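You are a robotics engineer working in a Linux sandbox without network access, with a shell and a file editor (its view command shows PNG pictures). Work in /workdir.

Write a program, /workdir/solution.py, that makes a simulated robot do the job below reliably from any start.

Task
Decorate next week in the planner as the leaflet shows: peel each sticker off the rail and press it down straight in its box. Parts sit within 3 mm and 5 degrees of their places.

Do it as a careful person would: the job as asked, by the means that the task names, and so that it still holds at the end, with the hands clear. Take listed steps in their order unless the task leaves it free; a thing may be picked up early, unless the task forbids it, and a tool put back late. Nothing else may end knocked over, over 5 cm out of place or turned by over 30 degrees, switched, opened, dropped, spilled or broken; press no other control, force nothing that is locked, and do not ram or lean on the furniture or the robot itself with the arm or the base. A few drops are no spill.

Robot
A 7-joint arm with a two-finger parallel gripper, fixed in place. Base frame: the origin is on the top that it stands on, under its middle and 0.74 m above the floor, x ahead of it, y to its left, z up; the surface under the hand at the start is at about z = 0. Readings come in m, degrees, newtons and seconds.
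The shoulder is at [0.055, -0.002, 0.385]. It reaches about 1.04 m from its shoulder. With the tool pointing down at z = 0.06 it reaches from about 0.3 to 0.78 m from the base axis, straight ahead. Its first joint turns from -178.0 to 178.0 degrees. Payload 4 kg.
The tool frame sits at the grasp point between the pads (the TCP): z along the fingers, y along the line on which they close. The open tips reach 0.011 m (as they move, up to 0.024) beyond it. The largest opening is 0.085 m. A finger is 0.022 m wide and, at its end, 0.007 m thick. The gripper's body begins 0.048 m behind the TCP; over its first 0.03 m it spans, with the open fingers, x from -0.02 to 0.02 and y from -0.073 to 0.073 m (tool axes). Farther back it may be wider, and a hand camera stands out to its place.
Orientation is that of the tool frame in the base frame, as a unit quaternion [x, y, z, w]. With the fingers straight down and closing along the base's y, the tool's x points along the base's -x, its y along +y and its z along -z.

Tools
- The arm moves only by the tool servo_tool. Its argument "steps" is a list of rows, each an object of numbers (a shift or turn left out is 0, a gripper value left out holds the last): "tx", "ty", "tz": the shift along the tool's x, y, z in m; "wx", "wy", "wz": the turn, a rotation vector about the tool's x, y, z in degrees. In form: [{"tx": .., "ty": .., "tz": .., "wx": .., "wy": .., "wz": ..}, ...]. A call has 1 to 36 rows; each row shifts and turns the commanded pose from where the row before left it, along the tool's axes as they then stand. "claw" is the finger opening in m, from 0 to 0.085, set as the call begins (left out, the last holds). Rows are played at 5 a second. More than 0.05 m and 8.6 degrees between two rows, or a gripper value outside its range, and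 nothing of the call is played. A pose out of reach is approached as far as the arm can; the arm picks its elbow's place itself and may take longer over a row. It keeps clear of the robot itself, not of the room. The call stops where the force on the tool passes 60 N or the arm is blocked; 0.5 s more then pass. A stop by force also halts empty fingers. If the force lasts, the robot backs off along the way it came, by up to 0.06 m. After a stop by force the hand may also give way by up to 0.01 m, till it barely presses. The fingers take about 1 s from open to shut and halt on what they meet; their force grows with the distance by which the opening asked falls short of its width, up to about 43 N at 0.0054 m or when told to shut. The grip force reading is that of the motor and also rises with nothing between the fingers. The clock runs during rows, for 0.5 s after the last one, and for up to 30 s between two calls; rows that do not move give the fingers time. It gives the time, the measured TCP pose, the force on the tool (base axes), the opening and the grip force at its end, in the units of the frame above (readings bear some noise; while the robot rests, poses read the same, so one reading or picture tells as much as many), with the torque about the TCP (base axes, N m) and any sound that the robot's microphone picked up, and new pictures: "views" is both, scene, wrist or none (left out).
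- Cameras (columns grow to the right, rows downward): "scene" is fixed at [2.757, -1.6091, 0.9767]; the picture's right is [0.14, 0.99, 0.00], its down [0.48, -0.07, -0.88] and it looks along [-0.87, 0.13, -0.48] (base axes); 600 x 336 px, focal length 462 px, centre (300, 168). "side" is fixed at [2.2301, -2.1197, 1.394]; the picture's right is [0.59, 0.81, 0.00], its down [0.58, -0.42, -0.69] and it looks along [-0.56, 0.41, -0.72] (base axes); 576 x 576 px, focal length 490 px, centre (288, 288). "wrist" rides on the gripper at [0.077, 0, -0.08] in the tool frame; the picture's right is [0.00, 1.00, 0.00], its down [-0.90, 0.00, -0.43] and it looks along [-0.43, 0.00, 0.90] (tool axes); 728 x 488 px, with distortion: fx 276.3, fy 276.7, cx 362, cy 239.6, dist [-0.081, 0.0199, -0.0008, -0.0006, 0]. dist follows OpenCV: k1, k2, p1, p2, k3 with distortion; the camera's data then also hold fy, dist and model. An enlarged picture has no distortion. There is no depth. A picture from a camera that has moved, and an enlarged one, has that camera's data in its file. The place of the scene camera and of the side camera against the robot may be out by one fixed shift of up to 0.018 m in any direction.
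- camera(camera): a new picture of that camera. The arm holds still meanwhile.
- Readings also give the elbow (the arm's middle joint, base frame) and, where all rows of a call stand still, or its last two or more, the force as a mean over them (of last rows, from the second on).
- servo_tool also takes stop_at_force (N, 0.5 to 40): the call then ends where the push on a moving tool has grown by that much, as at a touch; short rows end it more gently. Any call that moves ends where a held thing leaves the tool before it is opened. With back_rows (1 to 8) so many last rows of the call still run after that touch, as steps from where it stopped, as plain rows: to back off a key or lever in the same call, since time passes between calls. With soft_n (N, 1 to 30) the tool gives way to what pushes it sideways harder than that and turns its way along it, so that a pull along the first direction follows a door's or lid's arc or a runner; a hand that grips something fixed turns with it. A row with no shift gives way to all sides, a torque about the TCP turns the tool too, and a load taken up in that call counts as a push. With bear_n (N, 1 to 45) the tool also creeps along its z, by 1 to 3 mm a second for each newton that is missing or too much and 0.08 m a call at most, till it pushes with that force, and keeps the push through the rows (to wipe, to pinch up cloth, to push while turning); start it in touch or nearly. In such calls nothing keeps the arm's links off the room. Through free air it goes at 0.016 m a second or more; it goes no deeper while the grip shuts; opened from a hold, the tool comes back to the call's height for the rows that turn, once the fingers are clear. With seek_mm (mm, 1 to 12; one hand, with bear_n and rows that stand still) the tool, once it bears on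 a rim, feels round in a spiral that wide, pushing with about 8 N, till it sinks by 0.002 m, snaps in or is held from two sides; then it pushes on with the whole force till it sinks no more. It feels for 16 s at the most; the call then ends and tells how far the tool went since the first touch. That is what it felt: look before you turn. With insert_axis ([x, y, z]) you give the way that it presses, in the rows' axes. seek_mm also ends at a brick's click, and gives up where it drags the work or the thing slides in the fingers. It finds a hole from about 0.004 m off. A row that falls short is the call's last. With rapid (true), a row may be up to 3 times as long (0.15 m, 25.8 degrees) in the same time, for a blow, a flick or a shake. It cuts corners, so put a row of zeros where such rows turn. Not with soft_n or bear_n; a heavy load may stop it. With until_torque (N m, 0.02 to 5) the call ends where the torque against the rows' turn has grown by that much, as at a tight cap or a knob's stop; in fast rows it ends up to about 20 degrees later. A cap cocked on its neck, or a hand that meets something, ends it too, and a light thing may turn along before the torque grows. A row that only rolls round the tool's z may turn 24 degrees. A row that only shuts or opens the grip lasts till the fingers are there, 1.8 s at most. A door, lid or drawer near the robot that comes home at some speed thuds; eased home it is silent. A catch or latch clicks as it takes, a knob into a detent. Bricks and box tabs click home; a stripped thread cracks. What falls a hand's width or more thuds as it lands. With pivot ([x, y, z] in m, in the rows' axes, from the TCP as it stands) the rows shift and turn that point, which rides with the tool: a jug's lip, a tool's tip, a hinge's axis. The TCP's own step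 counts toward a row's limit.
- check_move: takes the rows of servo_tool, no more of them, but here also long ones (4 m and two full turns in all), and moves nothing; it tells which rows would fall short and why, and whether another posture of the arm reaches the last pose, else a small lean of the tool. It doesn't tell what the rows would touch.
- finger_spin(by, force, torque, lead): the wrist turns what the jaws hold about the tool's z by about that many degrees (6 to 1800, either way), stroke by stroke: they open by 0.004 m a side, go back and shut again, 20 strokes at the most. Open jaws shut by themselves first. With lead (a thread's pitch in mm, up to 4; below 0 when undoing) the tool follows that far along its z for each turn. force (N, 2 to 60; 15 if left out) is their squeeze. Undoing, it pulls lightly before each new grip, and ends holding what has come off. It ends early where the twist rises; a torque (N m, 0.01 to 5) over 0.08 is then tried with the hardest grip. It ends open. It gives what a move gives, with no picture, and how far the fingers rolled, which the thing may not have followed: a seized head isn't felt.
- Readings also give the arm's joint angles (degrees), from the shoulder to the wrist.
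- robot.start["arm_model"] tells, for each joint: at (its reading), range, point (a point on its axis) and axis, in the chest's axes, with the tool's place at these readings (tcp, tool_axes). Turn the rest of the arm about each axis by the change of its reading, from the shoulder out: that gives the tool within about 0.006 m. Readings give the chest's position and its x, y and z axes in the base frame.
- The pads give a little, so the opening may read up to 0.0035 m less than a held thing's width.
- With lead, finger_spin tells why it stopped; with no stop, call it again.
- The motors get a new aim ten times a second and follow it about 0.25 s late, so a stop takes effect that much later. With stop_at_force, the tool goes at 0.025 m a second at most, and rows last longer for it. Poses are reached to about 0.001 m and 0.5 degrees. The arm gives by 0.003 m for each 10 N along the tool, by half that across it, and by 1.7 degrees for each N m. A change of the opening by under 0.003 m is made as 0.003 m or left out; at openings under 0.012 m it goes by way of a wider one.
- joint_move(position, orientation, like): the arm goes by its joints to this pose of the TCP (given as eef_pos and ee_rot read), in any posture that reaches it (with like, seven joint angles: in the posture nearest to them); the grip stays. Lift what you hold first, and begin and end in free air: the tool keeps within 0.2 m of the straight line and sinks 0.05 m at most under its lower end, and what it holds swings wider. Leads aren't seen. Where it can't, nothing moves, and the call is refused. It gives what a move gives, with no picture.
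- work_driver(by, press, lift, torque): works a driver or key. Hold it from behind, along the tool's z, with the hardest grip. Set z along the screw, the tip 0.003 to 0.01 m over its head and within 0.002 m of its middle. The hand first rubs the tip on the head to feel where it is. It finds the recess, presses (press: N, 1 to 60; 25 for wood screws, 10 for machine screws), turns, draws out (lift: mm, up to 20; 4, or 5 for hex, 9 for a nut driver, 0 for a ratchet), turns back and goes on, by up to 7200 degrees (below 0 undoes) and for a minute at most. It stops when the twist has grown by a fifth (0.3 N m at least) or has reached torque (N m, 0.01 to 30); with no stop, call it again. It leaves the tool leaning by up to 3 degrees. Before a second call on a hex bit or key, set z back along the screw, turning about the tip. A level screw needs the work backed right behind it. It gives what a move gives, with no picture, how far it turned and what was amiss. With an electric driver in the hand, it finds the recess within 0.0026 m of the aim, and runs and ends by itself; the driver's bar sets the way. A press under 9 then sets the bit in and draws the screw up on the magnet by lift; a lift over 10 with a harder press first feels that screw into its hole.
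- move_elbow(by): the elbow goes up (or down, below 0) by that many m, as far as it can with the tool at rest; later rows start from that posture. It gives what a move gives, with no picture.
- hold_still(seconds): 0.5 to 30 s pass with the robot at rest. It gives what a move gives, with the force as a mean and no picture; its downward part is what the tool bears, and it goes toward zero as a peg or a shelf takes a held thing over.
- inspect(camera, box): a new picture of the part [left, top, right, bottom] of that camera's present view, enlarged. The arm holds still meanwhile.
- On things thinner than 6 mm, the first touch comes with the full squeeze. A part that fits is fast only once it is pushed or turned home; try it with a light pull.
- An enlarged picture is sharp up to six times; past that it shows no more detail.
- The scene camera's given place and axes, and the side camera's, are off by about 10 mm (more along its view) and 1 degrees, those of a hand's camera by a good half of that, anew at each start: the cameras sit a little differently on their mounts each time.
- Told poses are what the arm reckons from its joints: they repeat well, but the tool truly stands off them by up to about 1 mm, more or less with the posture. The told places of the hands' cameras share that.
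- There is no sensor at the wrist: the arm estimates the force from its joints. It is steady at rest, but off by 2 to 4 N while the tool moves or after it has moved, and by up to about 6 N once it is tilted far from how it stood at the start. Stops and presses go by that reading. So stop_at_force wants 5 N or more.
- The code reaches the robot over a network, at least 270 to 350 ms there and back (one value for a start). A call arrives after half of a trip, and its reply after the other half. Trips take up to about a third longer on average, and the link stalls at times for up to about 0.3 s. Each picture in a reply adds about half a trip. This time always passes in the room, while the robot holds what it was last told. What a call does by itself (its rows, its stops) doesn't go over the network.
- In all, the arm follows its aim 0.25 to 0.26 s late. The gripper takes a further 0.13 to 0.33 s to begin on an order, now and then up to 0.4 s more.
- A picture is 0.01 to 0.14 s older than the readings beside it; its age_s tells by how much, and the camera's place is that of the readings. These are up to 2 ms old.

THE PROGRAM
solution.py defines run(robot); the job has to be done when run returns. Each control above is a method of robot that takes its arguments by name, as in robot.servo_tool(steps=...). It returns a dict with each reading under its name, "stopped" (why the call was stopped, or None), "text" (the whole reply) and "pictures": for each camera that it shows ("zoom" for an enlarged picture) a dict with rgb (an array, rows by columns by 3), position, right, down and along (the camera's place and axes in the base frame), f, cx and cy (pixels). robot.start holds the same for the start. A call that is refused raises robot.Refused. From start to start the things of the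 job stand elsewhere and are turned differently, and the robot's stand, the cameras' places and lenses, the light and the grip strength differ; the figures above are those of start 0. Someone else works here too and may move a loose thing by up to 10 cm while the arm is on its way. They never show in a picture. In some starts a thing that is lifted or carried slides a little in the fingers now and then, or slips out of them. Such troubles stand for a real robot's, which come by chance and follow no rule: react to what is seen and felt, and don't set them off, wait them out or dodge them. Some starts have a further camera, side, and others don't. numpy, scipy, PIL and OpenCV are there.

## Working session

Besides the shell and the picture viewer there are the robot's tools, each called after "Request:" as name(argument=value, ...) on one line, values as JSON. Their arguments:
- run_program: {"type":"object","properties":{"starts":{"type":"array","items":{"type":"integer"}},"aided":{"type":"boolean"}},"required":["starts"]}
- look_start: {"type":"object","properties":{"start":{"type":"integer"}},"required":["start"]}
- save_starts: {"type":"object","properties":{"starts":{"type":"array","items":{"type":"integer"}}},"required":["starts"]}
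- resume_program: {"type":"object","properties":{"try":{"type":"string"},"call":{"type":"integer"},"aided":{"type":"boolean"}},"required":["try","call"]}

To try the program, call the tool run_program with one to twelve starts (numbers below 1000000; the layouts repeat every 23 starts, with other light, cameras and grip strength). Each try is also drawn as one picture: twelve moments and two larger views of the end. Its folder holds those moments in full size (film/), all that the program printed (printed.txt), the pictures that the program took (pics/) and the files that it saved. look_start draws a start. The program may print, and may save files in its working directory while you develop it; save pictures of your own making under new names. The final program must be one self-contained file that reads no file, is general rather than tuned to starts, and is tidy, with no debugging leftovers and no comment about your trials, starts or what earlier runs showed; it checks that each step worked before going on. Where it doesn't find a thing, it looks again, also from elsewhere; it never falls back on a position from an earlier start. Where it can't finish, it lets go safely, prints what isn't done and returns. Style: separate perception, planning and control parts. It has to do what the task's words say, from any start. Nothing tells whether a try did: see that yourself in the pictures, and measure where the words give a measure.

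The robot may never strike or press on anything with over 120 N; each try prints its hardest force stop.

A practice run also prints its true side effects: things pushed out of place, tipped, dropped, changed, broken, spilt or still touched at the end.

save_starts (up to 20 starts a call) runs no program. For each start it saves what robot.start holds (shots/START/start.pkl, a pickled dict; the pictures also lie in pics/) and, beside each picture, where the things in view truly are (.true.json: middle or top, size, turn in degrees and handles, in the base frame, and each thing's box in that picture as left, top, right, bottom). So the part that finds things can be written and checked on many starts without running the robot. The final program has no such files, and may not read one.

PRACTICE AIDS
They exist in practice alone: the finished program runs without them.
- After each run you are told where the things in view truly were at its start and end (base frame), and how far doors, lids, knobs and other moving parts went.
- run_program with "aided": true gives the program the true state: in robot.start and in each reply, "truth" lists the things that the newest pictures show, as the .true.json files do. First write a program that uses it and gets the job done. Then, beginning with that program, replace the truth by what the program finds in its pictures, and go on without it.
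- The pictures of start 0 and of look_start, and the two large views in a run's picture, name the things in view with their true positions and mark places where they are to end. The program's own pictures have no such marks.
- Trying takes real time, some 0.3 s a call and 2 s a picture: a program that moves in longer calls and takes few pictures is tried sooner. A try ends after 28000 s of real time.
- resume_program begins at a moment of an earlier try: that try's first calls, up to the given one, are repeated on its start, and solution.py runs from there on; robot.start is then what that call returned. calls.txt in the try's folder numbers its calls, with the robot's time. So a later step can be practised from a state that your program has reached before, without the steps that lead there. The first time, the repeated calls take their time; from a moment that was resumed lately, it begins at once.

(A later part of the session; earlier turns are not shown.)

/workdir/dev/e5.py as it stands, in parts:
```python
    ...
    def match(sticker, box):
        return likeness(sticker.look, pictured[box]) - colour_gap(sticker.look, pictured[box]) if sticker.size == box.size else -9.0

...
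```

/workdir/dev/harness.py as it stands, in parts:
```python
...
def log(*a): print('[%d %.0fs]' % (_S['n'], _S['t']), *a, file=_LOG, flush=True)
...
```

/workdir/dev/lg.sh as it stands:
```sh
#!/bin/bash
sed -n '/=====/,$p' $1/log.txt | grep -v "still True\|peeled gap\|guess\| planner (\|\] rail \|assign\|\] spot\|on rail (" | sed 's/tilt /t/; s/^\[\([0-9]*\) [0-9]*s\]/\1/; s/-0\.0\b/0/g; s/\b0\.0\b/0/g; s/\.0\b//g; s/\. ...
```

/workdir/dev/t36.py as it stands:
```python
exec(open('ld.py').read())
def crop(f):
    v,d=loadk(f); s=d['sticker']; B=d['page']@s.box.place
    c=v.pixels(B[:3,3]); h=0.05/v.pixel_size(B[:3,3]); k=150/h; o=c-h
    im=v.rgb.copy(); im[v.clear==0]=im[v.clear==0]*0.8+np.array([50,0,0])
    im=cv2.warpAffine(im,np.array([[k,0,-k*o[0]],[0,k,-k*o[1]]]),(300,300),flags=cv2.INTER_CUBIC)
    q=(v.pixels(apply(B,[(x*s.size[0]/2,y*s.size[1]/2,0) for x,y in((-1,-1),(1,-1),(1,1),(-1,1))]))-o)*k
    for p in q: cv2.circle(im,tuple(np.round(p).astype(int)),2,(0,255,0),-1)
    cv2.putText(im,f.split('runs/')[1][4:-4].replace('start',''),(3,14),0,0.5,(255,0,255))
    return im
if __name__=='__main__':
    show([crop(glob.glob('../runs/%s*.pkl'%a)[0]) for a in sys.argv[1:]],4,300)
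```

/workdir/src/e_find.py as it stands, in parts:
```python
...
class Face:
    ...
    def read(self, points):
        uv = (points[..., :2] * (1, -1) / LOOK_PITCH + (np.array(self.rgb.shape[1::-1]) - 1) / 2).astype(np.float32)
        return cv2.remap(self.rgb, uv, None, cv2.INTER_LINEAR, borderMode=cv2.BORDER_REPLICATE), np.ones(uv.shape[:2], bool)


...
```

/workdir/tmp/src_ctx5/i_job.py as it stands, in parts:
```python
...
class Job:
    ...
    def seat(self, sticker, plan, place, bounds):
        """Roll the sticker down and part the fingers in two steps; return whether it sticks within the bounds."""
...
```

Request:
run_program(starts=[0,1,2,5,16,19,7,12], aided=true)

```text
start 0: the program ran to its end; ended at 642 s after 300 calls; force stops 0; side effects: none; picture: runs/029_start0/film.png
truly, at the start (base frame, m): blue dotted sticker middle [0.204, -0.238, 0.079], turned 0.0 degrees; yellow sunflower sticker middle [0.265, -0.238, 0.079], turned 0.0 degrees; purple garland sticker middle [0.346, -0.239, 0.079], turned 0.0 degrees; green gingham sticker middle [0.427, -0.238, 0.079], turned 0.0 degrees; black night-flower sticker middle [0.488, -0.238, 0.079], turned 0.0 degrees; teal checklist sticker middle [0.549, -0.238, 0.079], turned 0.0 degrees; red pinstripe sticker middle [0.61, -0.238, 0.079], turned 0.0 degrees; orange striped sticker middle [0.692, -0.239, 0.079], turned 0.0 degrees; pink paw-print sticker middle [0.773, -0.238, 0.079], turned 0.0 degrees; brown leopard sticker middle [0.834, -0.238, 0.079], turned 0.0 degrees; open weekly planner middle [0.52, -0.402, 0.024], turned 0.0 degrees; sticker board middle [0.52, -0.36, 0.04], turned 0.0 degrees
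truly, at the end (base frame, m): blue dotted sticker middle [0.645, -0.452, 0.02], turned 0.0 degrees; yellow sunflower sticker middle [0.396, -0.399, 0.02], turned 0.0 degrees; purple garland sticker middle [0.347, -0.24, 0.079], turned 0.0 degrees; green gingham sticker middle [0.478, -0.452, 0.02], turned 1.0 degrees; black night-flower sticker middle [0.563, -0.398, 0.02], turned 1.0 degrees; teal checklist sticker middle [0.355, -0.346, 0.02], turned 0.0 degrees; red pinstripe sticker middle [0.685, -0.397, 0.02], turned 1.0 degrees; orange striped sticker middle [0.692, -0.24, 0.079], turned 0.0 degrees; pink paw-print sticker middle [0.602, -0.343, 0.02], turned 0.0 degrees; brown leopard sticker middle [0.834, -0.238, 0.079], turned 0.0 degrees; sticker board middle [0.52, -0.36, 0.04], turned 0.0 degrees; open weekly planner middle [0.52, -0.408, 0.024], turned 0.0 degrees; layout leaflet middle [0.517, 0.005, 0.133], turned -4.0 degrees
Stopped: time cap
Not done: TUE row 1, MON-TUE strip, SAT-SUN strip

start 1: the program ran to its end; ended at 681 s after 331 calls; force stops 0; side effects: none; picture: runs/029_start1/film.png
truly, at the start (base frame, m): blue dotted sticker middle [0.846, 0.238, 0.079], turned -180.0 degrees; yellow sunflower sticker middle [0.785, 0.238, 0.079], turned -180.0 degrees; purple garland sticker middle [0.704, 0.239, 0.079], turned -180.0 degrees; green gingham sticker middle [0.623, 0.238, 0.079], turned -180.0 degrees; black night-flower sticker middle [0.562, 0.238, 0.079], turned -180.0 degrees; teal checklist sticker middle [0.501, 0.238, 0.079], turned -180.0 degrees; red pinstripe sticker middle [0.44, 0.238, 0.079], turned -180.0 degrees; orange striped sticker middle [0.358, 0.239, 0.079], turned -180.0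 degrees; pink paw-print sticker middle [0.277, 0.238, 0.079], turned -180.0 degrees; brown leopard sticker middle [0.216, 0.238, 0.079], turned -180.0 degrees; sticker board middle [0.53, 0.36, 0.04], turned -180.0 degrees; open weekly planner middle [0.53, 0.402, 0.024], turned -180.0 degrees; layout leaflet middle [0.471, -0.022, 0.133], turned -163.0 degrees
truly, at the end (base frame, m): blue dotted sticker middle [0.407, 0.449, 0.02], turned 180.0 degrees; yellow sunflower sticker middle [0.654, 0.394, 0.021], turned 179.0 degrees; purple garland sticker middle [0.704, 0.24, 0.079], turned 180.0 degrees; green gingham sticker middle [0.574, 0.448, 0.02], turned -180.0 degrees; black night-flower sticker middle [0.488, 0.395, 0.02], turned 180.0 degrees; teal checklist sticker middle [0.695, 0.34, 0.02], turned 180.0 degrees; red pinstripe sticker middle [0.367, 0.397, 0.02], turned 180.0 degrees; orange striped sticker middle [0.359, 0.24, 0.079], turned 180.0 degrees; pink paw-print sticker middle [0.446, 0.341, 0.02], turned 180.0 degrees; brown leopard sticker middle [0.216, 0.239, 0.079], turned 180.0 degrees; sticker board middle [0.53, 0.36, 0.04], turned 180.0 degrees; open weekly planner middle [0.531, 0.405, 0.024], turned 180.0 degrees; layout leaflet middle [0.471, -0.022, 0.133], turned -163.0 degrees
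Stopped: time cap
Not done: TUE row 1, MON-TUE strip, SAT-SUN strip

start 2: the program ran to its end; ended at 606 s after 280 calls; force stops 0; side effects: none; picture: runs/029_start2/film.png
truly, at the start (base frame, m): yellow sunflower sticker middle [0.038, 0.337, 0.079], turned 45.0 degrees; purple garland sticker middle [0.096, 0.394, 0.079], turned 45.0 degrees; green gingham sticker middle [0.152, 0.452, 0.079], turned 45.0 degrees; black night-flower sticker middle [0.196, 0.495, 0.079], turned 45.0 degrees; teal checklist sticker middle [0.239, 0.538, 0.079], turned 45.0 degrees; red pinstripe sticker middle [0.282, 0.582, 0.079], turned 45.0 degrees; orange striped sticker middle [0.34, 0.638, 0.079], turned 45.0 degrees; pink paw-print sticker middle [0.397, 0.696, 0.079], turned 45.0 degrees; brown leopard sticker middle [0.44, 0.74, 0.079], turned 45.0 degrees; open weekly planner middle [0.334, 0.402, 0.024], turned 45.0 degrees; sticker board middle [0.304, 0.431, 0.04], turned 45.0 degrees
truly, at the end (base frame, m): blue dotted sticker middle [0.454, 0.456, 0.02], turned 44.0 degrees; yellow sunflower sticker middle [0.239, 0.322, 0.02], turned 44.0 degrees; purple garland sticker middle [0.096, 0.394, 0.079], turned 45.0 degrees; green gingham sticker middle [0.335, 0.34, 0.02], turned 44.0 degrees; black night-flower sticker middle [0.359, 0.438, 0.02], turned 44.0 degrees; teal checklist sticker middle [0.174, 0.331, 0.02], turned 45.0 degrees; red pinstripe sticker middle [0.445, 0.525, 0.02], turned 44.0 degrees; orange striped sticker middle [0.34, 0.638, 0.079], turned 45.0 degrees; pink paw-print sticker middle [0.397, 0.697, 0.079], turned 45.0 degrees; brown leopard sticker middle [0.44, 0.74, 0.079], turned 45.0 degrees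; open weekly planner middle [0.335, 0.401, 0.024], turned 45.0 degrees; sticker board middle [0.304, 0.432, 0.04], turned 45.0 degrees; layout leaflet middle [0.068, 0.656, 0.133], turned 44.0 degrees
Stopped: time cap
Not done: TUE row 1, FRI row 1, MON-TUE strip, SAT-SUN strip

start 5: the program ran to its end; ended at 622 s after 293 calls; force stops 0; side effects: none; picture: runs/029_start5/film.png
truly, at the start (base frame, m): blue dotted sticker middle [0.204, -0.188, 0.079], turned 0.0 degrees; yellow sunflower sticker middle [0.265, -0.188, 0.079], turned 0.0 degrees; purple garland sticker middle [0.346, -0.19, 0.079], turned 0.0 degrees; green gingham sticker middle [0.427, -0.188, 0.079], turned 0.0 degrees; black night-flower sticker middle [0.488, -0.188, 0.079], turned 0.0 degrees; teal checklist sticker middle [0.549, -0.188, 0.079], turned 0.0 degrees; red pinstripe sticker middle [0.61, -0.188, 0.079], turned 0.0 degrees; orange striped sticker middle [0.692, -0.19, 0.079], turned 0.0 degrees; pink paw-print sticker middle [0.773, -0.188, 0.079], turned 0.0 degrees; brown leopard sticker middle [0.834, -0.188, 0.079], turned 0.0 degrees; layout leaflet middle [0.543, -0.003, 0.133], turned -3.0 degrees; sticker board middle [0.52, -0.31, 0.04], turned 0.0 degrees; open weekly planner middle [0.52, -0.352, 0.024], turned 0.0 degrees
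truly, at the end (base frame, m): blue dotted sticker middle [0.644, -0.398, 0.02], turned 1.0 degrees; yellow sunflower sticker middle [0.396, -0.346, 0.02], turned 0.0 degrees; purple garland sticker middle [0.347, -0.19, 0.079], turned 0.0 degrees; green gingham sticker middle [0.478, -0.4, 0.02], turned 1.0 degrees; black night-flower sticker middle [0.564, -0.345, 0.02], turned 1.0 degrees; teal checklist sticker middle [0.356, -0.292, 0.02], turned 1.0 degrees; red pinstripe sticker middle [0.685, -0.343, 0.02], turned 1.0 degrees; orange striped sticker middle [0.692, -0.19, 0.079], turned 0.0 degrees; pink paw-print sticker middle [0.604, -0.291, 0.02], turned 1.0 degrees; brown leopard sticker middle [0.834, -0.189, 0.079], turned 0.0 degrees; sticker board middle [0.52, -0.31, 0.04], turned 0.0 degrees; open weekly planner middle [0.521, -0.355, 0.024], turned 1.0 degrees; layout leaflet middle [0.543, -0.003, 0.133], turned -3.0 degrees
Stopped: time cap
Not done: TUE row 1, MON-TUE strip, SAT-SUN strip

start 16: the program ran to its end; ended at 639 s after 289 calls; force stops 0; side effects: none; picture: runs/029_start16/film.png
truly, at the start (base frame, m): blue dotted sticker middle [0.204, 0.212, 0.079], turned 0.0 degrees; yellow sunflower sticker middle [0.265, 0.212, 0.079], turned 0.0 degrees; purple garland sticker middle [0.346, 0.21, 0.079], turned 0.0 degrees; green gingham sticker middle [0.428, 0.212, 0.079], turned 0.0 degrees; black night-flower sticker middle [0.489, 0.212, 0.079], turned 0.0 degrees; teal checklist sticker middle [0.55, 0.212, 0.079], turned 0.0 degrees; red pinstripe sticker middle [0.611, 0.212, 0.079], turned 0.0 degrees; orange striped sticker middle [0.692, 0.21, 0.079], turned 0.0 degrees; pink paw-print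 sticker middle [0.773, 0.212, 0.079], turned 0.0 degrees; brown leopard sticker middle [0.834, 0.212, 0.079], turned 0.0 degrees; layout leaflet middle [0.4, 0.465, 0.133], turned -12.0 degrees; sticker board middle [0.52, 0.09, 0.04], turned 0.0 degrees; open weekly planner middle [0.52, 0.048, 0.024], turned 0.0 degrees
truly, at the end (base frame, m): blue dotted sticker middle [0.645, 0.001, 0.02], turned -1.0 degrees; yellow sunflower sticker middle [0.395, 0.056, 0.02], turned 0.0 degrees; purple garland sticker middle [0.347, 0.21, 0.079], turned 0.0 degrees; green gingham sticker middle [0.477, 0.003, 0.02], turned -1.0 degrees; black night-flower sticker middle [0.563, 0.056, 0.02], turned -1.0 degrees; teal checklist sticker middle [0.356, 0.11, 0.02], turned 0.0 degrees; red pinstripe sticker middle [0.685, 0.055, 0.02], turned 0.0 degrees; orange striped sticker middle [0.692, 0.21, 0.079], turned 0.0 degrees; pink paw-print sticker middle [0.773, 0.212, 0.079], turned 0.0 degrees; brown leopard sticker middle [0.834, 0.212, 0.079], turned 0.0 degrees; open weekly planner middle [0.52, 0.047, 0.024], turned 0.0 degrees; sticker board middle [0.52, 0.09, 0.04], turned 0.0 degrees
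Stopped: time cap
Not done: TUE row 1, FRI row 1, MON-TUE strip, SAT-SUN strip

start 19: the program ran to its end; ended at 672 s after 319 calls; force stops 0; side effects: none; picture: runs/029_start19/film.png
truly, at the start (base frame, m): blue dotted sticker middle [0.288, 0.204, 0.079], turned 90.0 degrees; yellow sunflower sticker middle [0.288, 0.265, 0.079], turned 90.0 degrees; purple garland sticker middle [0.289, 0.346, 0.079], turned 90.0 degrees; green gingham sticker middle [0.288, 0.427, 0.079], turned 90.0 degrees; black night-flower sticker middle [0.288, 0.488, 0.079], turned 90.0 degrees; teal checklist sticker middle [0.288, 0.549, 0.079], turned 90.0 degrees; red pinstripe sticker middle [0.288, 0.61, 0.079], turned 90.0 degrees; orange striped sticker middle [0.289, 0.692, 0.079], turned 90.0 degrees; pink paw-print sticker middle [0.288, 0.773, 0.079], turned 90.0 degrees; brown leopard sticker middle [0.288, 0.834, 0.079], turned 90.0 degrees; open weekly planner middle [0.452, 0.52, 0.024], turned 90.0 degrees; sticker board middle [0.41, 0.52, 0.04], turned 90.0 degrees
truly, at the end (base frame, m): blue dotted sticker middle [0.497, 0.645, 0.02], turned 91.0 degrees; yellow sunflower sticker middle [0.446, 0.396, 0.02], turned 90.0 degrees; purple garland sticker middle [0.29, 0.347, 0.079], turned 90.0 degrees; green gingham sticker middle [0.498, 0.478, 0.02], turned 91.0 degrees; black night-flower sticker middle [0.444, 0.564, 0.02], turned 91.0 degrees; teal checklist sticker middle [0.392, 0.356, 0.02], turned 90.0 degrees; red pinstripe sticker middle [0.443, 0.686, 0.02], turned 91.0 degrees; orange striped sticker middle [0.29, 0.692, 0.079], turned 90.0 degrees; pink paw-print sticker middle [0.389, 0.604, 0.02], turned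 90.0 degrees; brown leopard sticker middle [0.288, 0.834, 0.079], turned 90.0 degrees; sticker board middle [0.41, 0.52, 0.04], turned 90.0 degrees; open weekly planner middle [0.454, 0.52, 0.024], turned 90.0 degrees; layout leaflet middle [0.032, 0.474, 0.133], turned 90.0 degrees
Stopped: time cap
Not done: TUE row 1, MON-TUE strip, SAT-SUN strip

start 7: the program ran to its end; ended at 646 s after 310 calls; force stops 0; side effects: none; picture: runs/029_start7/film.png
truly, at the start (base frame, m): blue dotted sticker middle [0.846, 0.238, 0.079], turned -180.0 degrees; yellow sunflower sticker middle [0.785, 0.238, 0.079], turned -180.0 degrees; purple garland sticker middle [0.704, 0.239, 0.079], turned -180.0 degrees; green gingham sticker middle [0.623, 0.238, 0.079], turned -180.0 degrees; black night-flower sticker middle [0.562, 0.238, 0.079], turned -180.0 degrees; teal checklist sticker middle [0.501, 0.238, 0.079], turned -180.0 degrees; red pinstripe sticker middle [0.44, 0.238, 0.079], turned -180.0 degrees; orange striped sticker middle [0.358, 0.239, 0.079], turned -180.0 degrees; pink paw-print sticker middle [0.277, 0.238, 0.079], turned -180.0 degrees; brown leopard sticker middle [0.216, 0.238, 0.079], turned -180.0 degrees; layout leaflet middle [0.648, -0.019, 0.133], turned -160.0 degrees; sticker board middle [0.53, 0.36, 0.04], turned -180.0 degrees; open weekly planner middle [0.53, 0.402, 0.024], turned -180.0 degrees
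truly, at the end (base frame, m): blue dotted sticker middle [0.407, 0.447, 0.02], turned 180.0 degrees; purple garland sticker middle [0.704, 0.24, 0.079], turned 180.0 degrees; green gingham sticker middle [0.574, 0.446, 0.02], turned 180.0 degrees; black night-flower sticker middle [0.488, 0.394, 0.02], turned -180.0 degrees; teal checklist sticker middle [0.695, 0.339, 0.02], turned 178.0 degrees; red pinstripe sticker middle [0.366, 0.393, 0.02], turned 180.0 degrees; orange striped sticker middle [0.359, 0.24, 0.079], turned 180.0 degrees; pink paw-print sticker middle [0.447, 0.339, 0.02], turned 180.0 degrees; brown leopard sticker middle [0.216, 0.239, 0.079], turned 180.0 degrees; sticker board middle [0.53, 0.36, 0.04], turned 180.0 degrees; open weekly planner middle [0.531, 0.403, 0.024], turned 180.0 degrees
Stopped: time cap
Not done: TUE row 1, MON-TUE strip, SAT-SUN strip

start 12: the program ran to its end; ended at 647 s after 302 calls; force stops 0; side effects: none; picture: runs/029_start12/film.png
truly, at the start (base frame, m): blue dotted sticker middle [0.254, -0.188, 0.079], turned 0.0 degrees; yellow sunflower sticker middle [0.315, -0.188, 0.079], turned 0.0 degrees; purple garland sticker middle [0.396, -0.19, 0.079], turned 0.0 degrees; green gingham sticker middle [0.477, -0.188, 0.079], turned 0.0 degrees; black night-flower sticker middle [0.538, -0.188, 0.079], turned 0.0 degrees; teal checklist sticker middle [0.599, -0.188, 0.079], turned 0.0 degrees; red pinstripe sticker middle [0.66, -0.188, 0.079], turned 0.0 degrees; orange striped sticker middle [0.742, -0.19, 0.079], turned 0.0 degrees; pink paw-print sticker middle [0.823, -0.188, 0.079], turned 0.0 degrees; brown leopard sticker middle [0.884, -0.189, 0.079], turned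 0.0 degrees; open weekly planner middle [0.57, -0.352, 0.024], turned 0.0 degrees; sticker board middle [0.57, -0.31, 0.04], turned 0.0 degrees; layout leaflet middle [0.487, 0.051, 0.133], turned -4.0 degrees
truly, at the end (base frame, m): blue dotted sticker middle [0.696, -0.397, 0.02], turned 0.0 degrees; yellow sunflower sticker middle [0.446, -0.343, 0.02], turned 1.0 degrees; purple garland sticker middle [0.397, -0.19, 0.079], turned 0.0 degrees; green gingham sticker middle [0.528, -0.399, 0.02], turned 1.0 degrees; black night-flower sticker middle [0.613, -0.344, 0.02], turned 0.0 degrees; teal checklist sticker middle [0.405, -0.29, 0.02], turned 1.0 degrees; red pinstripe sticker middle [0.735, -0.343, 0.02], turned 0.0 degrees; orange striped sticker middle [0.742, -0.19, 0.079], turned 0.0 degrees; pink paw-print sticker middle [0.655, -0.29, 0.02], turned 0.0 degrees; brown leopard sticker middle [0.884, -0.189, 0.079], turned 0.0 degrees; sticker board middle [0.57, -0.311, 0.04], turned 0.0 degrees; open weekly planner middle [0.57, -0.354, 0.024], turned 0.0 degrees; layout leaflet middle [0.487, 0.051, 0.133], turned -4.0 degrees
Stopped: time cap
Not done: TUE row 1, MON-TUE strip, SAT-SUN strip
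```

```bash
cd /workdir; cat > dev/sm.py <<'E'
"""sm.py run [all]: one line per sticker"""
import sys,glob,re
def nums(s): return [float(x) for x in re.findall(r'-?\d+\.?\d*',s)]
def short(m):
    if m is None or m=='None': return 'None'
    x,y,z,a=nums(m); return '%g,%g,%g'%(x+0,y+0,a+0)
allv=len(sys.argv)>2
for d in sorted(glob.glob('/workdir/runs/%s*'%sys.argv[1]),key=lambda d:int(d.split('start')[1])):
    parts=open(d+'/log.txt').read().split('=====')
    print('##',d.split('/')[-1],'survey calls',parts[0].strip().split('\n')[-1].split()[0],re.findall('TROUBLE.*|Traceback',parts[0]),parts[-1].strip().split('\n')[-1])
    for p in parts[1:]:
        L=p.split('\n'); out=[L[0].split()[0]]; odd=False; fin=None
        for l in L[1:]:
            b=l.split('] ',1)[-1]
            if b.startswith('plan '): out.append(re.sub(r' side (-?1) tilts ',lambda m:'+' if m[1]=='1' else '-',b[5:].split(' [')[0]))
            elif b.startswith('seat'):
                m=re.match(r'seat(\d+) (\S+) (None|\(.*?\)) a(\d+)',b)
                out.append(('S' if int(m[1])<2 else 'o')+short(m[3])+('a'+m[4] if int(m[4])<300 else '')+('?'+m[2] if float(m[2])<0.8 else ''))
            elif b.startswith('lies'):
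                m=re.match(r'lies (\S+) (None|\(.*?\))',b); t=re.search(r'TRUE (\(.*?\)) tilt (\S+) z \[(.*?)\]',b)
                out.append('L'+short(m[2])); fin=(m[2],t)
            elif b.startswith(('TROUBLE','STOP','Traceback','TEXT')) and 'time cap' not in b: out.append('<'+b[:60]+'>'); odd=True
            elif b.startswith('track'): out.append('trk'+short(re.match(r'track (None|\(.*?\))',b)[1])) if b.startswith('track None') or max(map(abs,nums(b)[:2]))>4 else None
        if fin and fin[1]: out.append('TRUE'+short(fin[1][1])+(' z'+fin[1][3] if fin[1][2]!='0' else ''))
        big=fin is None or fin[0]=='None' or (lambda v:(v[0]**2+v[1]**2)**.5>1.7 or abs(v[3])>2.5)(nums(fin[0]))
        if allv or odd or big or sum(o[0]=='S' for o in out[1:])>1: print('  ',' '.join(out))
E
python3 dev/sm.py 029 all
```

```text
## 029_start0 survey calls [25 [] [300 642s] end real 2911
   blue 0/45+35/68 S0.5,-1,0.4 o0.5,-1.2,0.4a256 o0.2,-1.2,0a67 L0.5,-1.2,0 L0.5,-1.2,0 TRUE0,-1.3,0
   yellow 0/0+35/68 S0.3,-1.7,0.4 trk-0.5,-4.6,0.7 S0,-1,0.4 o-0.3,-1,-0.4 o-0.5,-1,-0.8 L0,-0.7,-0.4 L0,-0.7,-0.4 TRUE0.2,-0.1,0
   green 0/15+35/68 S0.7,-1,0.8 o0.7,-1,0.8 o0.7,-0.5,0.8 L0.8,-0.7,0.4 L0.8,-0.7,0.4 TRUE0.2,-0.6,0
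   black 0/15+35/68 S-0.3,-1,0.8 o-0.3,-0.5,0.8 o-0.5,-0.3,0 L-0.7,-0.8,0.4 L-0.5,-0.8,0.4 TRUE-0.8,0,0
   teal 0/15+35/68 S-0.5,0.2,-0.4 o0.2,-1,-0.4 o0.2,-1,-0.4 L0,-1.2,0 L0,-1.2,0 TRUE0.6,-0.4,0
   red 0/38+35/68 S0.3,-1,0.8 o0.3,-1,0.8 o0,-0.8,0a128 L0.3,-1.2,0.4 L0,-1.2,0.4 TRUE0.7,-1.2,0
   pink 0/45+35/68 S1.5,-0.2,0.4 S-0.8,1,-1.2 o-0.7,0.2,-0.4a252 o-0.8,0,0a80?0.72 L-1,-0.2,-0.4 L-1,-0.2,-0.4 TRUE-1.5,0.7,0
## 029_start1 survey calls [24 [] [331 680s] end real 2708
   blue 0/-60-35/68 S0,-3.2,-0.4 S0.2,0.2,0.8a248 o0,0.8,0a152 o0,0,0a11?-1.00 L0.2,0.5,0.4 L0.2,0.5,0.4 TRUE0,-0.3,0
   yellow 0/-50-35/68 S-1.7,-1.5,0.4 S0.7,0,-0.4 o1,0,0a196 o0.8,0.2,0a43 L0.7,-0.3,-0.8 L0.7,0,-0.8 TRUE0,-0.3,-1 z20. 23.
   green 0/-30-35/68 S0,-2,-1.2 S0.2,0.7,0.4 o0.2,0.5,0.8 o0,0.5,0a191 L0.2,0.5,0.8 L0.2,0.5,0.8 TRUE0,0.7,1
   black 0/-15-35/68 S0,-1.7,-0.4 S0.5,1,0 o1,4.5,0.4 S-0.2,0,-0.4 o-0.2,0.5,0.4 o-0.2,0.7,-0.4 L0,0.2,-0.4 L0,0.2,0.4 TRUE0,0.7,0
   teal 0/-30-35/68 S-0.7,-1.8,-0.8 S0,-0.7,0.4 o-0.2,-1,0.4 o-0.2,-0.5,0a218 L0,-0.5,0 L0,-0.5,0 TRUE0.5,-0.3,0
   red 0/-8-35/68 S-1,-0.2,-0.4 o-1,-0.5,0 o-1,-0.5,0 L-1.2,-0.5,0 L-1.2,-0.5,0 TRUE-0.5,-1.3,0
   pink 0/0-35/68 S-0.7,-1.8,-0.4 S0.7,0,0.4 o0.7,0,0.4 o0.7,0,0.4?0.79 L0.5,0,0 L0.5,0,0 TRUE1.5,-0.3,0
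## 029_start2 survey calls [31 [] [280 606s] end real 2872
   blue 0/-18-55/68 S0.5,0.2,-0.8 o0.5,6.2,0.4 S-2.3,-1.7,1.2 S-0.3,-1.5,-0.8 o0,-1,-0.4 o-0.3,-1,-1.2 L-0.3,-1.2,-0.8 L-0.3,-1.2,-0.4 TRUE-0.3,-2.3,-1
   yellow 0/-25-35/68 S0.5,-0.2,-0.8 o0.5,0,-0.8 o0.5,0.2,-1.2a265 L0.2,0.5,-0.8 L0.2,0.5,-0.8 TRUE1,1,-1
   green 0/0+35/68 <STOP servo_tool stopped in row 3: the held thing left the to> S-1.5,-0.5,0.4 S-0.7,-0.3,-0.8 o-0.7,-0.3,-0.8 o-0.7,0,-1.2 L-0.5,-0.2,-0.8 L-0.5,-0.2,-0.8 TRUE-0.8,-0.1,-1
   black 0/0+35/68 S0,-1,-0.4 o-0.2,0,-0.4 o-0.2,0.2,-0.4 L-0.3,-0.7,-0.4 L-0.3,-0.7,-0.4 TRUE-0.6,-0.4,0
   teal 0/-8-35/68 S0.7,-0.8,0.8 o0.7,-0.3,0.4 o1,-0.3,0.8 L0.3,-1,0.4 L0.3,-1,0.4 TRUE1.2,0,0
   red 0/0+35/68 S-1.5,-0.7,0.4 S0.5,1,-0.4 o0,1,-2 o-0.2,1,-2.8 L0.8,0.7,-0.4 L0.8,0.7,-0.4 TRUE1,-0.4,-1
## 029_start5 survey calls [32 [] [293 622s] end real 2794
   blue 0/30+35/68 S-0.5,-1,0.8 o-0.7,-0.5,0.4 o-0.5,-0.5,1.2a292 L-0.5,-0.5,0.4 L-0.5,-0.5,0.4 TRUE-1,-1.3,1
   yellow 0/0+35/68 S-1,-1.3,0.4 S-0.2,0.2,0.4 o-0.5,0.2,-0.4 o-0.5,0.2,-0.4 L-0.2,0.2,-0.4 L-0.2,0.2,-0.4 TRUE0,-0.3,0
   green 0/0+35/68 S-0.2,-1,0.4 o-0.2,-1,0.4 o-0.2,-1,0.4 L-0.2,-1.2,0.4 L-0.2,-1.2,0.4 TRUE0,-1.3,1
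   black 0/8+35/68 S0.5,-1,0.4 o0.5,-1,0.4 o0.7,-1,0.4 L0.3,-1,0.4 L0.3,-1,0.4 TRUE1,-1.3,1
   teal 0/8+35/68 S-0.5,1,0 o-0.2,1.5,-0.8 o-0.5,1.5,-1.2 L0,0.7,0.4 L0.2,0.7,0.4 TRUE0.6,1.6,0
   red 0/25+35/68 S0.2,1,0.8 o0.2,0.2,0.4 o0.2,0.2,0.4 L0.2,0,0 L0.2,0,0 TRUE-0.3,-1.2,0
   pink 0/38+35/68 S0.5,-0.8,0?0.79 o0.5,-1,0.4 o0.5,-1,0a212?0.76 L0,-1.2,0.4 L0.2,-1.2,0 TRUE0.6,-1.8,0
## 029_start7 survey calls [24 [] [310 645s] end real 3225
   blue 0/-60-35/68 S-0.5,0,0a127 o0,0,0a29?-1.00 o0,0,0a8?-1.00 L-0.3,-0.5,-0.4 L-0.3,-0.5,-0.4 TRUE-1,-1.3,0
   yellow 0/-45-35/68 S-0.7,0.5,-0.8a225 o-0.2,0.8,0a119 o0,0,0a32?-1.00 L-0.7,0.5,-0.8 L-0.5,0.5,-0.8 TRUE-1,0.7,-1
   green 0/-38-35/68 S-1,-1.5,-0.8 S0.5,0.2,0 o0.2,0,-0.8a241 o0.5,0.5,0a84 L0.5,0,-0.4 L0.5,0,-0.4 TRUE0,-0.3,0
   black 0/-15-35/68 S0,0.7,0.8 o-0.5,-2.8,-3.2 S0,-2.5,-1.6 S-0.7,-1,-0.8 o-0.7,-1,-0.8 o-0.3,-0.7,0.4 L-0.2,-1,0.4 L-0.2,-1,0.4 TRUE0,-1.3,0
   teal 0/-30-35/68 S0.5,0.5,-0.4 o0.2,0,-2 o0.5,0.2,0a180 L0.2,-0.5,-2 L0.2,-0.3,-2 TRUE0.5,-1.3,-2
   red 0/-8-35/68 S0.3,-0.3,-0.4 o0.3,-0.5,-0.4 o0.5,-0.5,0.4 L0,-0.5,-0.4 L0,-0.5,-0.4 TRUE0.5,-0.3,0
   pink 0/0-35/68 S0.7,1,0.4 o0.5,0,0.4 o0.5,0.2,0.4 L0.2,-0.2,-0.4 L0.2,-0.2,0.4 TRUE0.5,-0.3,0
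## 029_start12 survey calls [23 [] [302 647s] end real 3697
   blue 0/38+35/68 S0.8,0.5,-0.4 S0.8,0.5,-0.4 o0.8,0.5,0a84 L1.2,0,0.4 L1.2,0,0.4 TRUE1,-0.3,0
   yellow 0/0-35/68 S-0.3,-2.2,-0.8 S-0.5,1,0.4 o-0.2,1,1.2 o0,1,1.2 L-0.5,1.2,0.8 L-0.5,1,0.8 TRUE-1,0.7,1
   green 0/8+35/68 S0.3,-1,0.4 o0.3,-1,0.4 o0.3,-1,0.4 L0.5,-1.2,0.4 L0.5,-1.2,0.4 TRUE1,-1.3,0
   black 0/15+35/68 S0.5,-0.5,0.8 o0.5,0.5,0.8 o0.2,0.7,0.4 L0,-0.2,-0.4 L0,-0.2,-0.4 TRUE1,-0.3,0
   teal 0/15+35/68 S0.3,-1.5,-0.4 S-0.3,0.3,0.4 o-0.2,0.2,-0.8 o-0.5,1.2,-0.4 L-0.3,0.5,0.4 L-0.3,0.5,0.4 TRUE-0.5,-0.3,1
   red 0/38+35/68 S0.5,-0.3,0.4 o0,-0.2,-0.8a271 o0.2,-0.5,0a99 L0.2,0,0.4 L0.2,0,0 TRUE0.5,0.7,0
   pink 0/50+35/68 S1.2,-0.8,-0.4 o1.5,-0.8,0a190 o0,0,0a21?-1.00 L1,-1,0.4 L1,-1,0.4 TRUE1.5,-0.3,0
## 029_start16 survey calls [28 [] [289 639s] end real 2725
   blue 0/-18-18/68 S0,0,0.4 o0,3.2,-0.8 S-1.5,-1.3,-0.4 S0.7,-1.5,-0.4 o0.7,-1.3,-0.4 o1,-1.2,0.4 L0.5,-1.5,-0.4 L0.5,-1.5,-0.4 TRUE1,-2.3,-1
   yellow 0/-25-35/68 <STOP servo_tool stopped in row 8: the held thing left the to> S0.6,-2.7,-0.4 S-0.7,-0.8,0.4 o-0.7,-0.8,0.4 o-0.7,-0.8,0.4a275 L-1,-1,-0.4 L-1,-1,-0.4 TRUE-1,-1.3,0
   green 0/0+35/68 S-0.7,-2.3,0.4 S-0.5,0,-0.4 o-0.5,0,-0.4 o-0.7,0,-1.2 L-0.2,-0.5,-0.8 L-0.2,-0.5,-0.4 TRUE0,-0.3,-1
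   black 0/0+35/68 S0.3,-2.5,0.4 S-0.5,0,-0.4 o-0.5,0,-0.4 o-0.2,-0.2,0.4 L-0.8,-0.7,-0.4 L-0.8,-0.7,-0.4 TRUE0,-1.3,-1
   teal 0/-15-35/68 S0,-1.5,-0.4 o0.2,-0.7,-0.4 o0.2,-0.7,-0.4 L-0.3,-1,-0.4 L0,-1,-0.4 TRUE0.5,-1.3,0
   red 0/0+35/68 S-0.7,-1.3,0.4 o-0.7,-1.5,-0.4 o-1,-1.2,-0.8 L-0.5,-1.5,0 L-0.5,-1.5,0 TRUE0.5,-2.3,0
## 029_start19 survey calls [25 [] [319 672s] end real 3793
   blue 0/55+35/68 S0.8,0.5,-0.4 o0.5,-0.5,0.4a238 o0,0,0a31?-1.00 L0.5,-0.5,0.8 L0.5,-0.5,0.8 TRUE1,-0.3,1
   yellow 0/0-35/68 S0,-1.5,0.4 o0,-1.5,0.4 o1.7,2.3,0.8 S0.3,1.7,-0.4 S0,-1.7,-0.4 o0,-1.7,-0.4 o0.2,-1.7,-0.4 L0,-1.7,-0.4 L0,-1.7,-0.4 TRUE0,-2.3,0
   green 0/21+35/68 S0,-0.5,0.8 o0.3,-0.5,1.2 o0,0,0.4 L0.2,-0.2,0.8 L0.2,-0.2,0.8 TRUE1,-0.3,1
   black 0/25+35/68 S1,-1,1.6 o1,-0.3,1.6 o0.5,-0.5,0.8a244 L0.5,-0.7,0.8 L0.5,-0.7,0.8 TRUE1,-1.3,1
   teal 0/21+35/68 S0.3,-1,0.4 o0.3,-1.2,0.4 o0.3,-1.2,0.4 L0,-1.2,0.4 L0,-1.2,0.4 TRUE0.5,-1.3,0
   red 0/50+35/68 S0.7,0.2,-0.4 o0.5,-0.5,-0.4a276 o0.5,-0.5,0a71 L0.8,-0.7,0.4 L0.8,-0.7,0.4 TRUE0.5,0.7,0
   pink 0/55+35/68 S1.4,-1.6,0 S0.3,0,-0.4 o0.3,0,-0.4 o0.5,0.2,0a65?0.72 L0.2,-0.2,0.4 L0.2,-0.2,0.4 TRUE0.5,0.7,0
```

```bash
cd /workdir; cat > dev/t48.py <<'E'
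import glob,re,sys,numpy as np
def nums(s): return [float(x) for x in re.findall(r'-?\d+\.?\d*',s)]
rows=[]; dy=[]
for d in sorted(glob.glob('/workdir/runs/%s*'%sys.argv[1])):
    for p in open(d+'/log.txt').read().split('=====')[1:]:
        pr=re.search(r'presses (.*)',p)
        if not pr: continue
        pr=pr[1].split(); seats=[]; plan=re.search(r'plan (\S+)',p)[1]
        for m in re.finditer(r'\[(\d+) \d+s\] seat(\d+) \S+ (\(.*?\)) a(\d+).*lag (\S+)',p):
            if int(m[2])<2: seats.append([m[1],nums(m[3]),[],m[5]])
            else: seats[-1][2].append((np.subtract(nums(m[3]),seats[-1][1])[1],m[5]))
        for i,(s,q) in enumerate(zip(seats,pr)):
            if s[2]: rows.append((max(abs(a) for a,_ in s[2]),d[-7:].replace('start',''),p.split()[0],plan,s[0],'try%d'%i,q,' '.join('%.1f(%s)'%a for a in s[2])))
        m=re.findall(r'lies \S+ (\(.*?\)) a\d+ T(\(.*?\)).*TRUE (\(.*?\))',p)
        if m: dy.append(np.subtract(nums(m[-1][2]),nums(m[-1][0])))
rows.sort(reverse=True)
for r in rows[:12]: print(*r[1:])
z=np.array([nums(r[6]) for r in rows[6:]]); print('others z/lag/F',np.percentile(z,[0,10,50,90,100],axis=0).T)
print('true-meas',np.mean(dy,0),np.std(dy,0))
E
python3 dev/t48.py 029
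```

```text
_2 blue 0/-18 52 try0 1.7/5.2/11 6.0(4.5)
19 yellow 0/0 82 try0 0.1/3.6/6 0.0(3.2) 3.8(3.2)
_7 black 0/-15 169 try0 0.3/3.8/8 -3.5(2.4)
_1 black 0/-15 184 try1 0.2/3.7/6 3.5(3.4)
16 blue 0/-18 49 try0 0.5/4.0/10 3.2(3.0)
_2 black 0/0 180 try0 -0.2/3.3/7 1.0(2.2) 1.2(2.3)
_0 teal 0/15 196 try0 -0.1/3.4/7 -1.2(2.6) -1.2(2.7)
12 black 0/15 161 try0 0.4/3.9/5 1.0(0.4) 1.2(1.7)
_7 pink 0/0 290 try0 1.3/4.8/8 -1.0(4.0) -0.8(4.0)
_0 pink 0/45 277 try1 0.3/3.8/6 -0.8(3.6) -1.0(3.7)
19 blue 0/55 46 try0 0.4/3.9/4 -1.0(3.7) -0.5(3.7)
12 teal 0/15 204 try1 -0.4/3.1/6 -0.1(3.0) 0.9(3.0)
others z/lag/F [[-4.   -1.3   0.    1.    1.4 ]
 [ 2.    2.22  3.5   4.58  6.6 ]
 [ 2.    4.    6.    8.   11.  ]]
true-meas [ 0.17037037 -0.09074074  0.01851852 -0.03703704] [0.48634298 0.613511   0.13481685 0.37726908]
```

```bash
cd /workdir/dev; python3 t36.py 029_start2/052 029_start2/054 029_start16/049 029_start16/051 029_start1/184 029_start1/186 029_start1/193 029_start1/195 029_start7/169 029_start7/171 029_start19/084 029_start19/086; for a in "2 52 54" "16 49 51" "1 184 186" "7 169 171" "19 82 86"; do set -- $a; awk -v a=$2 -v b=$3 '$1>=a-3 && $1<=b && $2=="servo_tool"' ../runs/029_start$1/mycalls.txt | sed 's/ at .* cpu [0-9.]*//; s/servo_tool//'; echo; done; grep -h "seat" ../runs/029_start1/log.txt | sed -n '/^\[184/,+5p' | cut -c1-110
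```

```text
49  4 sim 116.4 [0.4591, 0.4601, 0.0796] [0.1, -0.9, 1.0] 0.0004 
50  7 sim 118.6 [0.4717, 0.4466, 0.0598] [0.0, 0.1, 1.7] 0.0004 
51  8 sim 121.0 [0.4729, 0.447, 0.0523] [-2.1, -0.7, 11.0] 0.0004 
53  3 sim 124.2 [0.4726, 0.4472, 0.0516] [-0.7, -0.2, 1.7] 0.0048 

46  4 sim 125.7 [0.6479, 0.0024, 0.0798] [-0.1, -0.8, 4.2] 0.0005 
47  7 sim 128.0 [0.648, -0.0157, 0.0597] [1.2, 0.9, 2.6] 0.0005 
48  8 sim 130.5 [0.6488, -0.0172, 0.0507] [-1.3, 1.0, 9.6] 0.0005 
50  3 sim 133.7 [0.6492, -0.0168, 0.0497] [0.4, 0.6, 2.3] 0.0047 

182  5 sim 375.9 [0.4849, 0.4109, 0.0604] [0.1, -0.8, -0.7] 0.0004 
183  8 sim 378.4 [0.4852, 0.4133, 0.0503] [-2.7, -1.7, 6.1] 0.0004 
185  3 sim 381.6 [0.4853, 0.4133, 0.05] [-0.1, -0.8, 0.1] 0.0048 

166  4 sim 347.9 [0.4835, 0.3939, 0.0799] [0.8, 1.2, 1.3] 0.0004 
167  7 sim 350.2 [0.4841, 0.4121, 0.0597] [0.7, 1.4, 1.1] 0.0004 
168  8 sim 352.7 [0.4846, 0.4134, 0.0505] [0.2, -1.3, 7.7] 0.0004 
170  3 sim 355.9 [0.4845, 0.413, 0.0491] [0.9, 1.7, 0.8] 0.0048 

79  4 sim 180.7 [0.4432, 0.395, 0.0774] [-1.2, 0.4, 0.3] 0.0004 
80  7 sim 182.9 [0.4605, 0.3946, 0.058] [-1.2, 0.4, -0.3] 0.0004 
81  8 sim 185.4 [0.4628, 0.3949, 0.048] [-3.0, -0.5, 6.0] 0.0004 
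83  3 sim 188.5 [0.4626, 0.3951, 0.0476] [-1.4, 1.0, -0.1] 0.0048 
85  3 sim 191.5 [0.4626, 0.3951, 0.0476] [-1.5, 0.9, -0.1] 0.0128 

[184 378s] seat0 0.94 (0.5 1.0 0.0 | 0.0) a604 T(2.4 5.8 7.6 | 0.0) t0 pg (-0.1 -0.0 0.1 | 0.0) 0.95 lag 3.7 
[186 382s] seat5 0.93 (1.0 4.5 0.0 | 0.4) a512 T(2.4 6.9 6.5 | 0.0) t13 pg (0.1 -0.0 0.1 | -0.0) 0.94 lag 3.4 
[192 393s] seat0 0.94 (-0.2 -0.0 0.0 | -0.4) a612 T(2.5 4.9 7.5 | 0.2) t0 pg (-0.2 -0.1 0.1 | -0.0) 0.95 lag 3
[194 396s] seat5 0.94 (-0.2 0.5 0.0 | 0.4) a503 T(2.4 4.0 6.5 | 0.2) t0 pg (0.1 -0.1 0.1 | -0.0) 0.94 lag 3.0 
[196 399s] seat13 0.91 (-0.2 0.7 0.0 | -0.4) a378 T(2.4 3.0 5.4 | 0.2) t8 pg (0.0 -0.0 0.2 | 0.0) 0.94 lag 3.0
[229 468s] seat0 0.95 (-0.7 -1.8 0.0 | -0.8) a540 T(1.4 3.5 7.0 | -0.8) t0 pg (0.2 0.6 0.6 | -0.0) 0.95 lag 4.Traceback (most recent call last):
  File "/workdir/dev/t36.py", line 12, in <module>
    show([crop(glob.glob('../runs/%s*.pkl'%a)[0]) for a in sys.argv[1:]],4,300)
               ~~~~~~~~~~~~~~~~~~~~~~~~~~~~~~^^^
IndexError: list index out of range
```

View /workdir/pics/a.png

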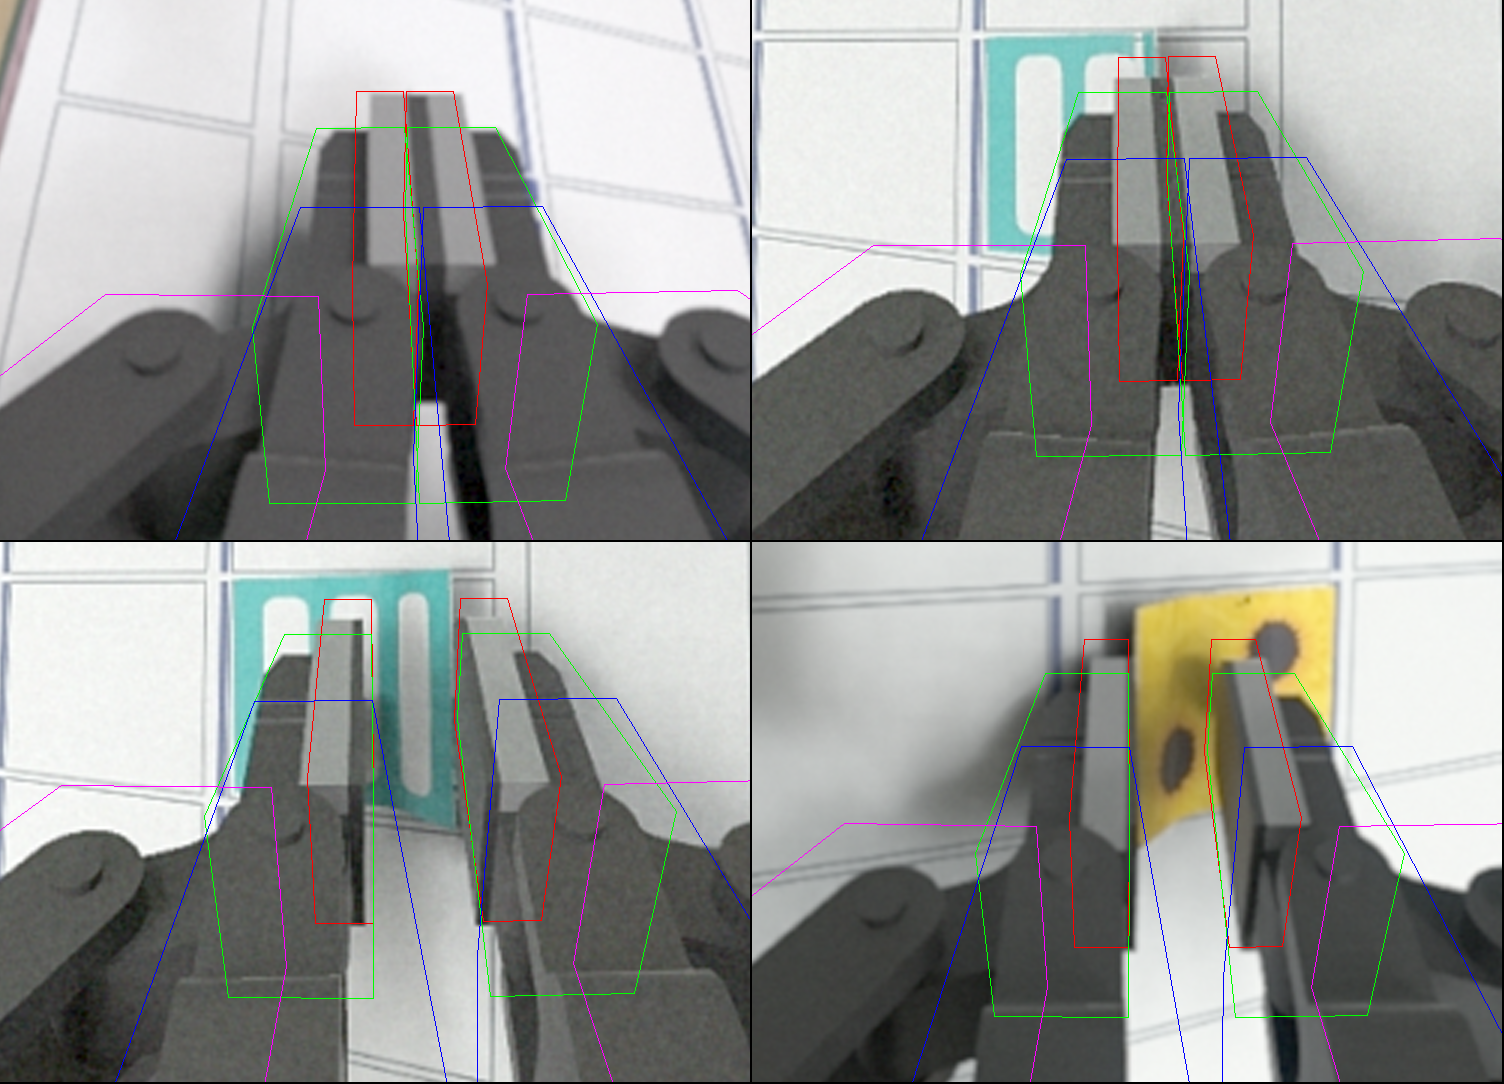

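```bash
cd /workdir/dev; python3 t36.py 029_start2/052 029_start2/054 029_start16/049 029_start16/051 029_start1/184 029_start1/186 029_start1/192 029_start1/194 029_start7/169 029_start7/171 029_start19/084 029_start19/086 && echo drawn; awk '{k=$2; t=$9; n[k]++; s[k]+=t; r[k]+=$3} END{for(k in n) print k,n[k],s[k],s[k]/n[k],r[k]}' ../runs/029_start0/mycalls.txt; awk '$1>=146 && $1<=185 {print $1,substr($2,1,5),$3,$5,$9}' ../runs/029_start0/mycalls.txt | tr '\n' ';'
```

```text
drawn
camera 78 208.4 2.67179 0
inspect 7 11.7 1.67143 0
joint_move 48 887.9 18.4979 0
servo_tool 167 1748.6 10.4707 1090
146 joint 0 326.4 3.0;147 servo 1 327.9 1.4;148 camer 0 327.9 1.5;149 servo 5 331.5 2.7;150 camer 0 331.5 2.1;151 servo 3 333.6 2.9;152 servo 3 335.6 3.9;153 servo 17 339.9 14.2;154 servo 5 341.8 4.8;155 camer 0 341.8 2.5;156 servo 4 344.4 6.7;157 servo 7 346.7 8.1;158 servo 8 349.2 15.3;159 camer 0 349.2 3.7;160 servo 3 352.7 15.6;161 camer 0 352.7 3.1;162 servo 3 355.9 9.3;163 camer 0 355.9 2.8;164 servo 9 360.1 8.8;165 servo 2 361.4 1.3;166 servo 3 363.3 1.8;167 joint 0 365.2 2.1;168 joint 0 367.8 3.4;169 joint 0 369.3 2.9;170 camer 0 369.3 1.9;171 servo 4 372.5 2.8;172 servo 6 374.6 4.0;173 servo 11 377.8 8.3;174 servo 11 380.8 8.3;175 servo 11 383.9 7.8;176 servo 11 387.1 6.8;177 servo 11 390.2 7.5;178 servo 5 392.2 5.8;179 camer 0 392.2 1.7;180 joint 0 397.6 4.4;181 camer 0 397.6 1.6;182 inspe 0 397.6 2.0;183 joint 0 402.1 3.8;184 servo 1 403.7 1.3;185 camer 0 403.7 1.6;
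```

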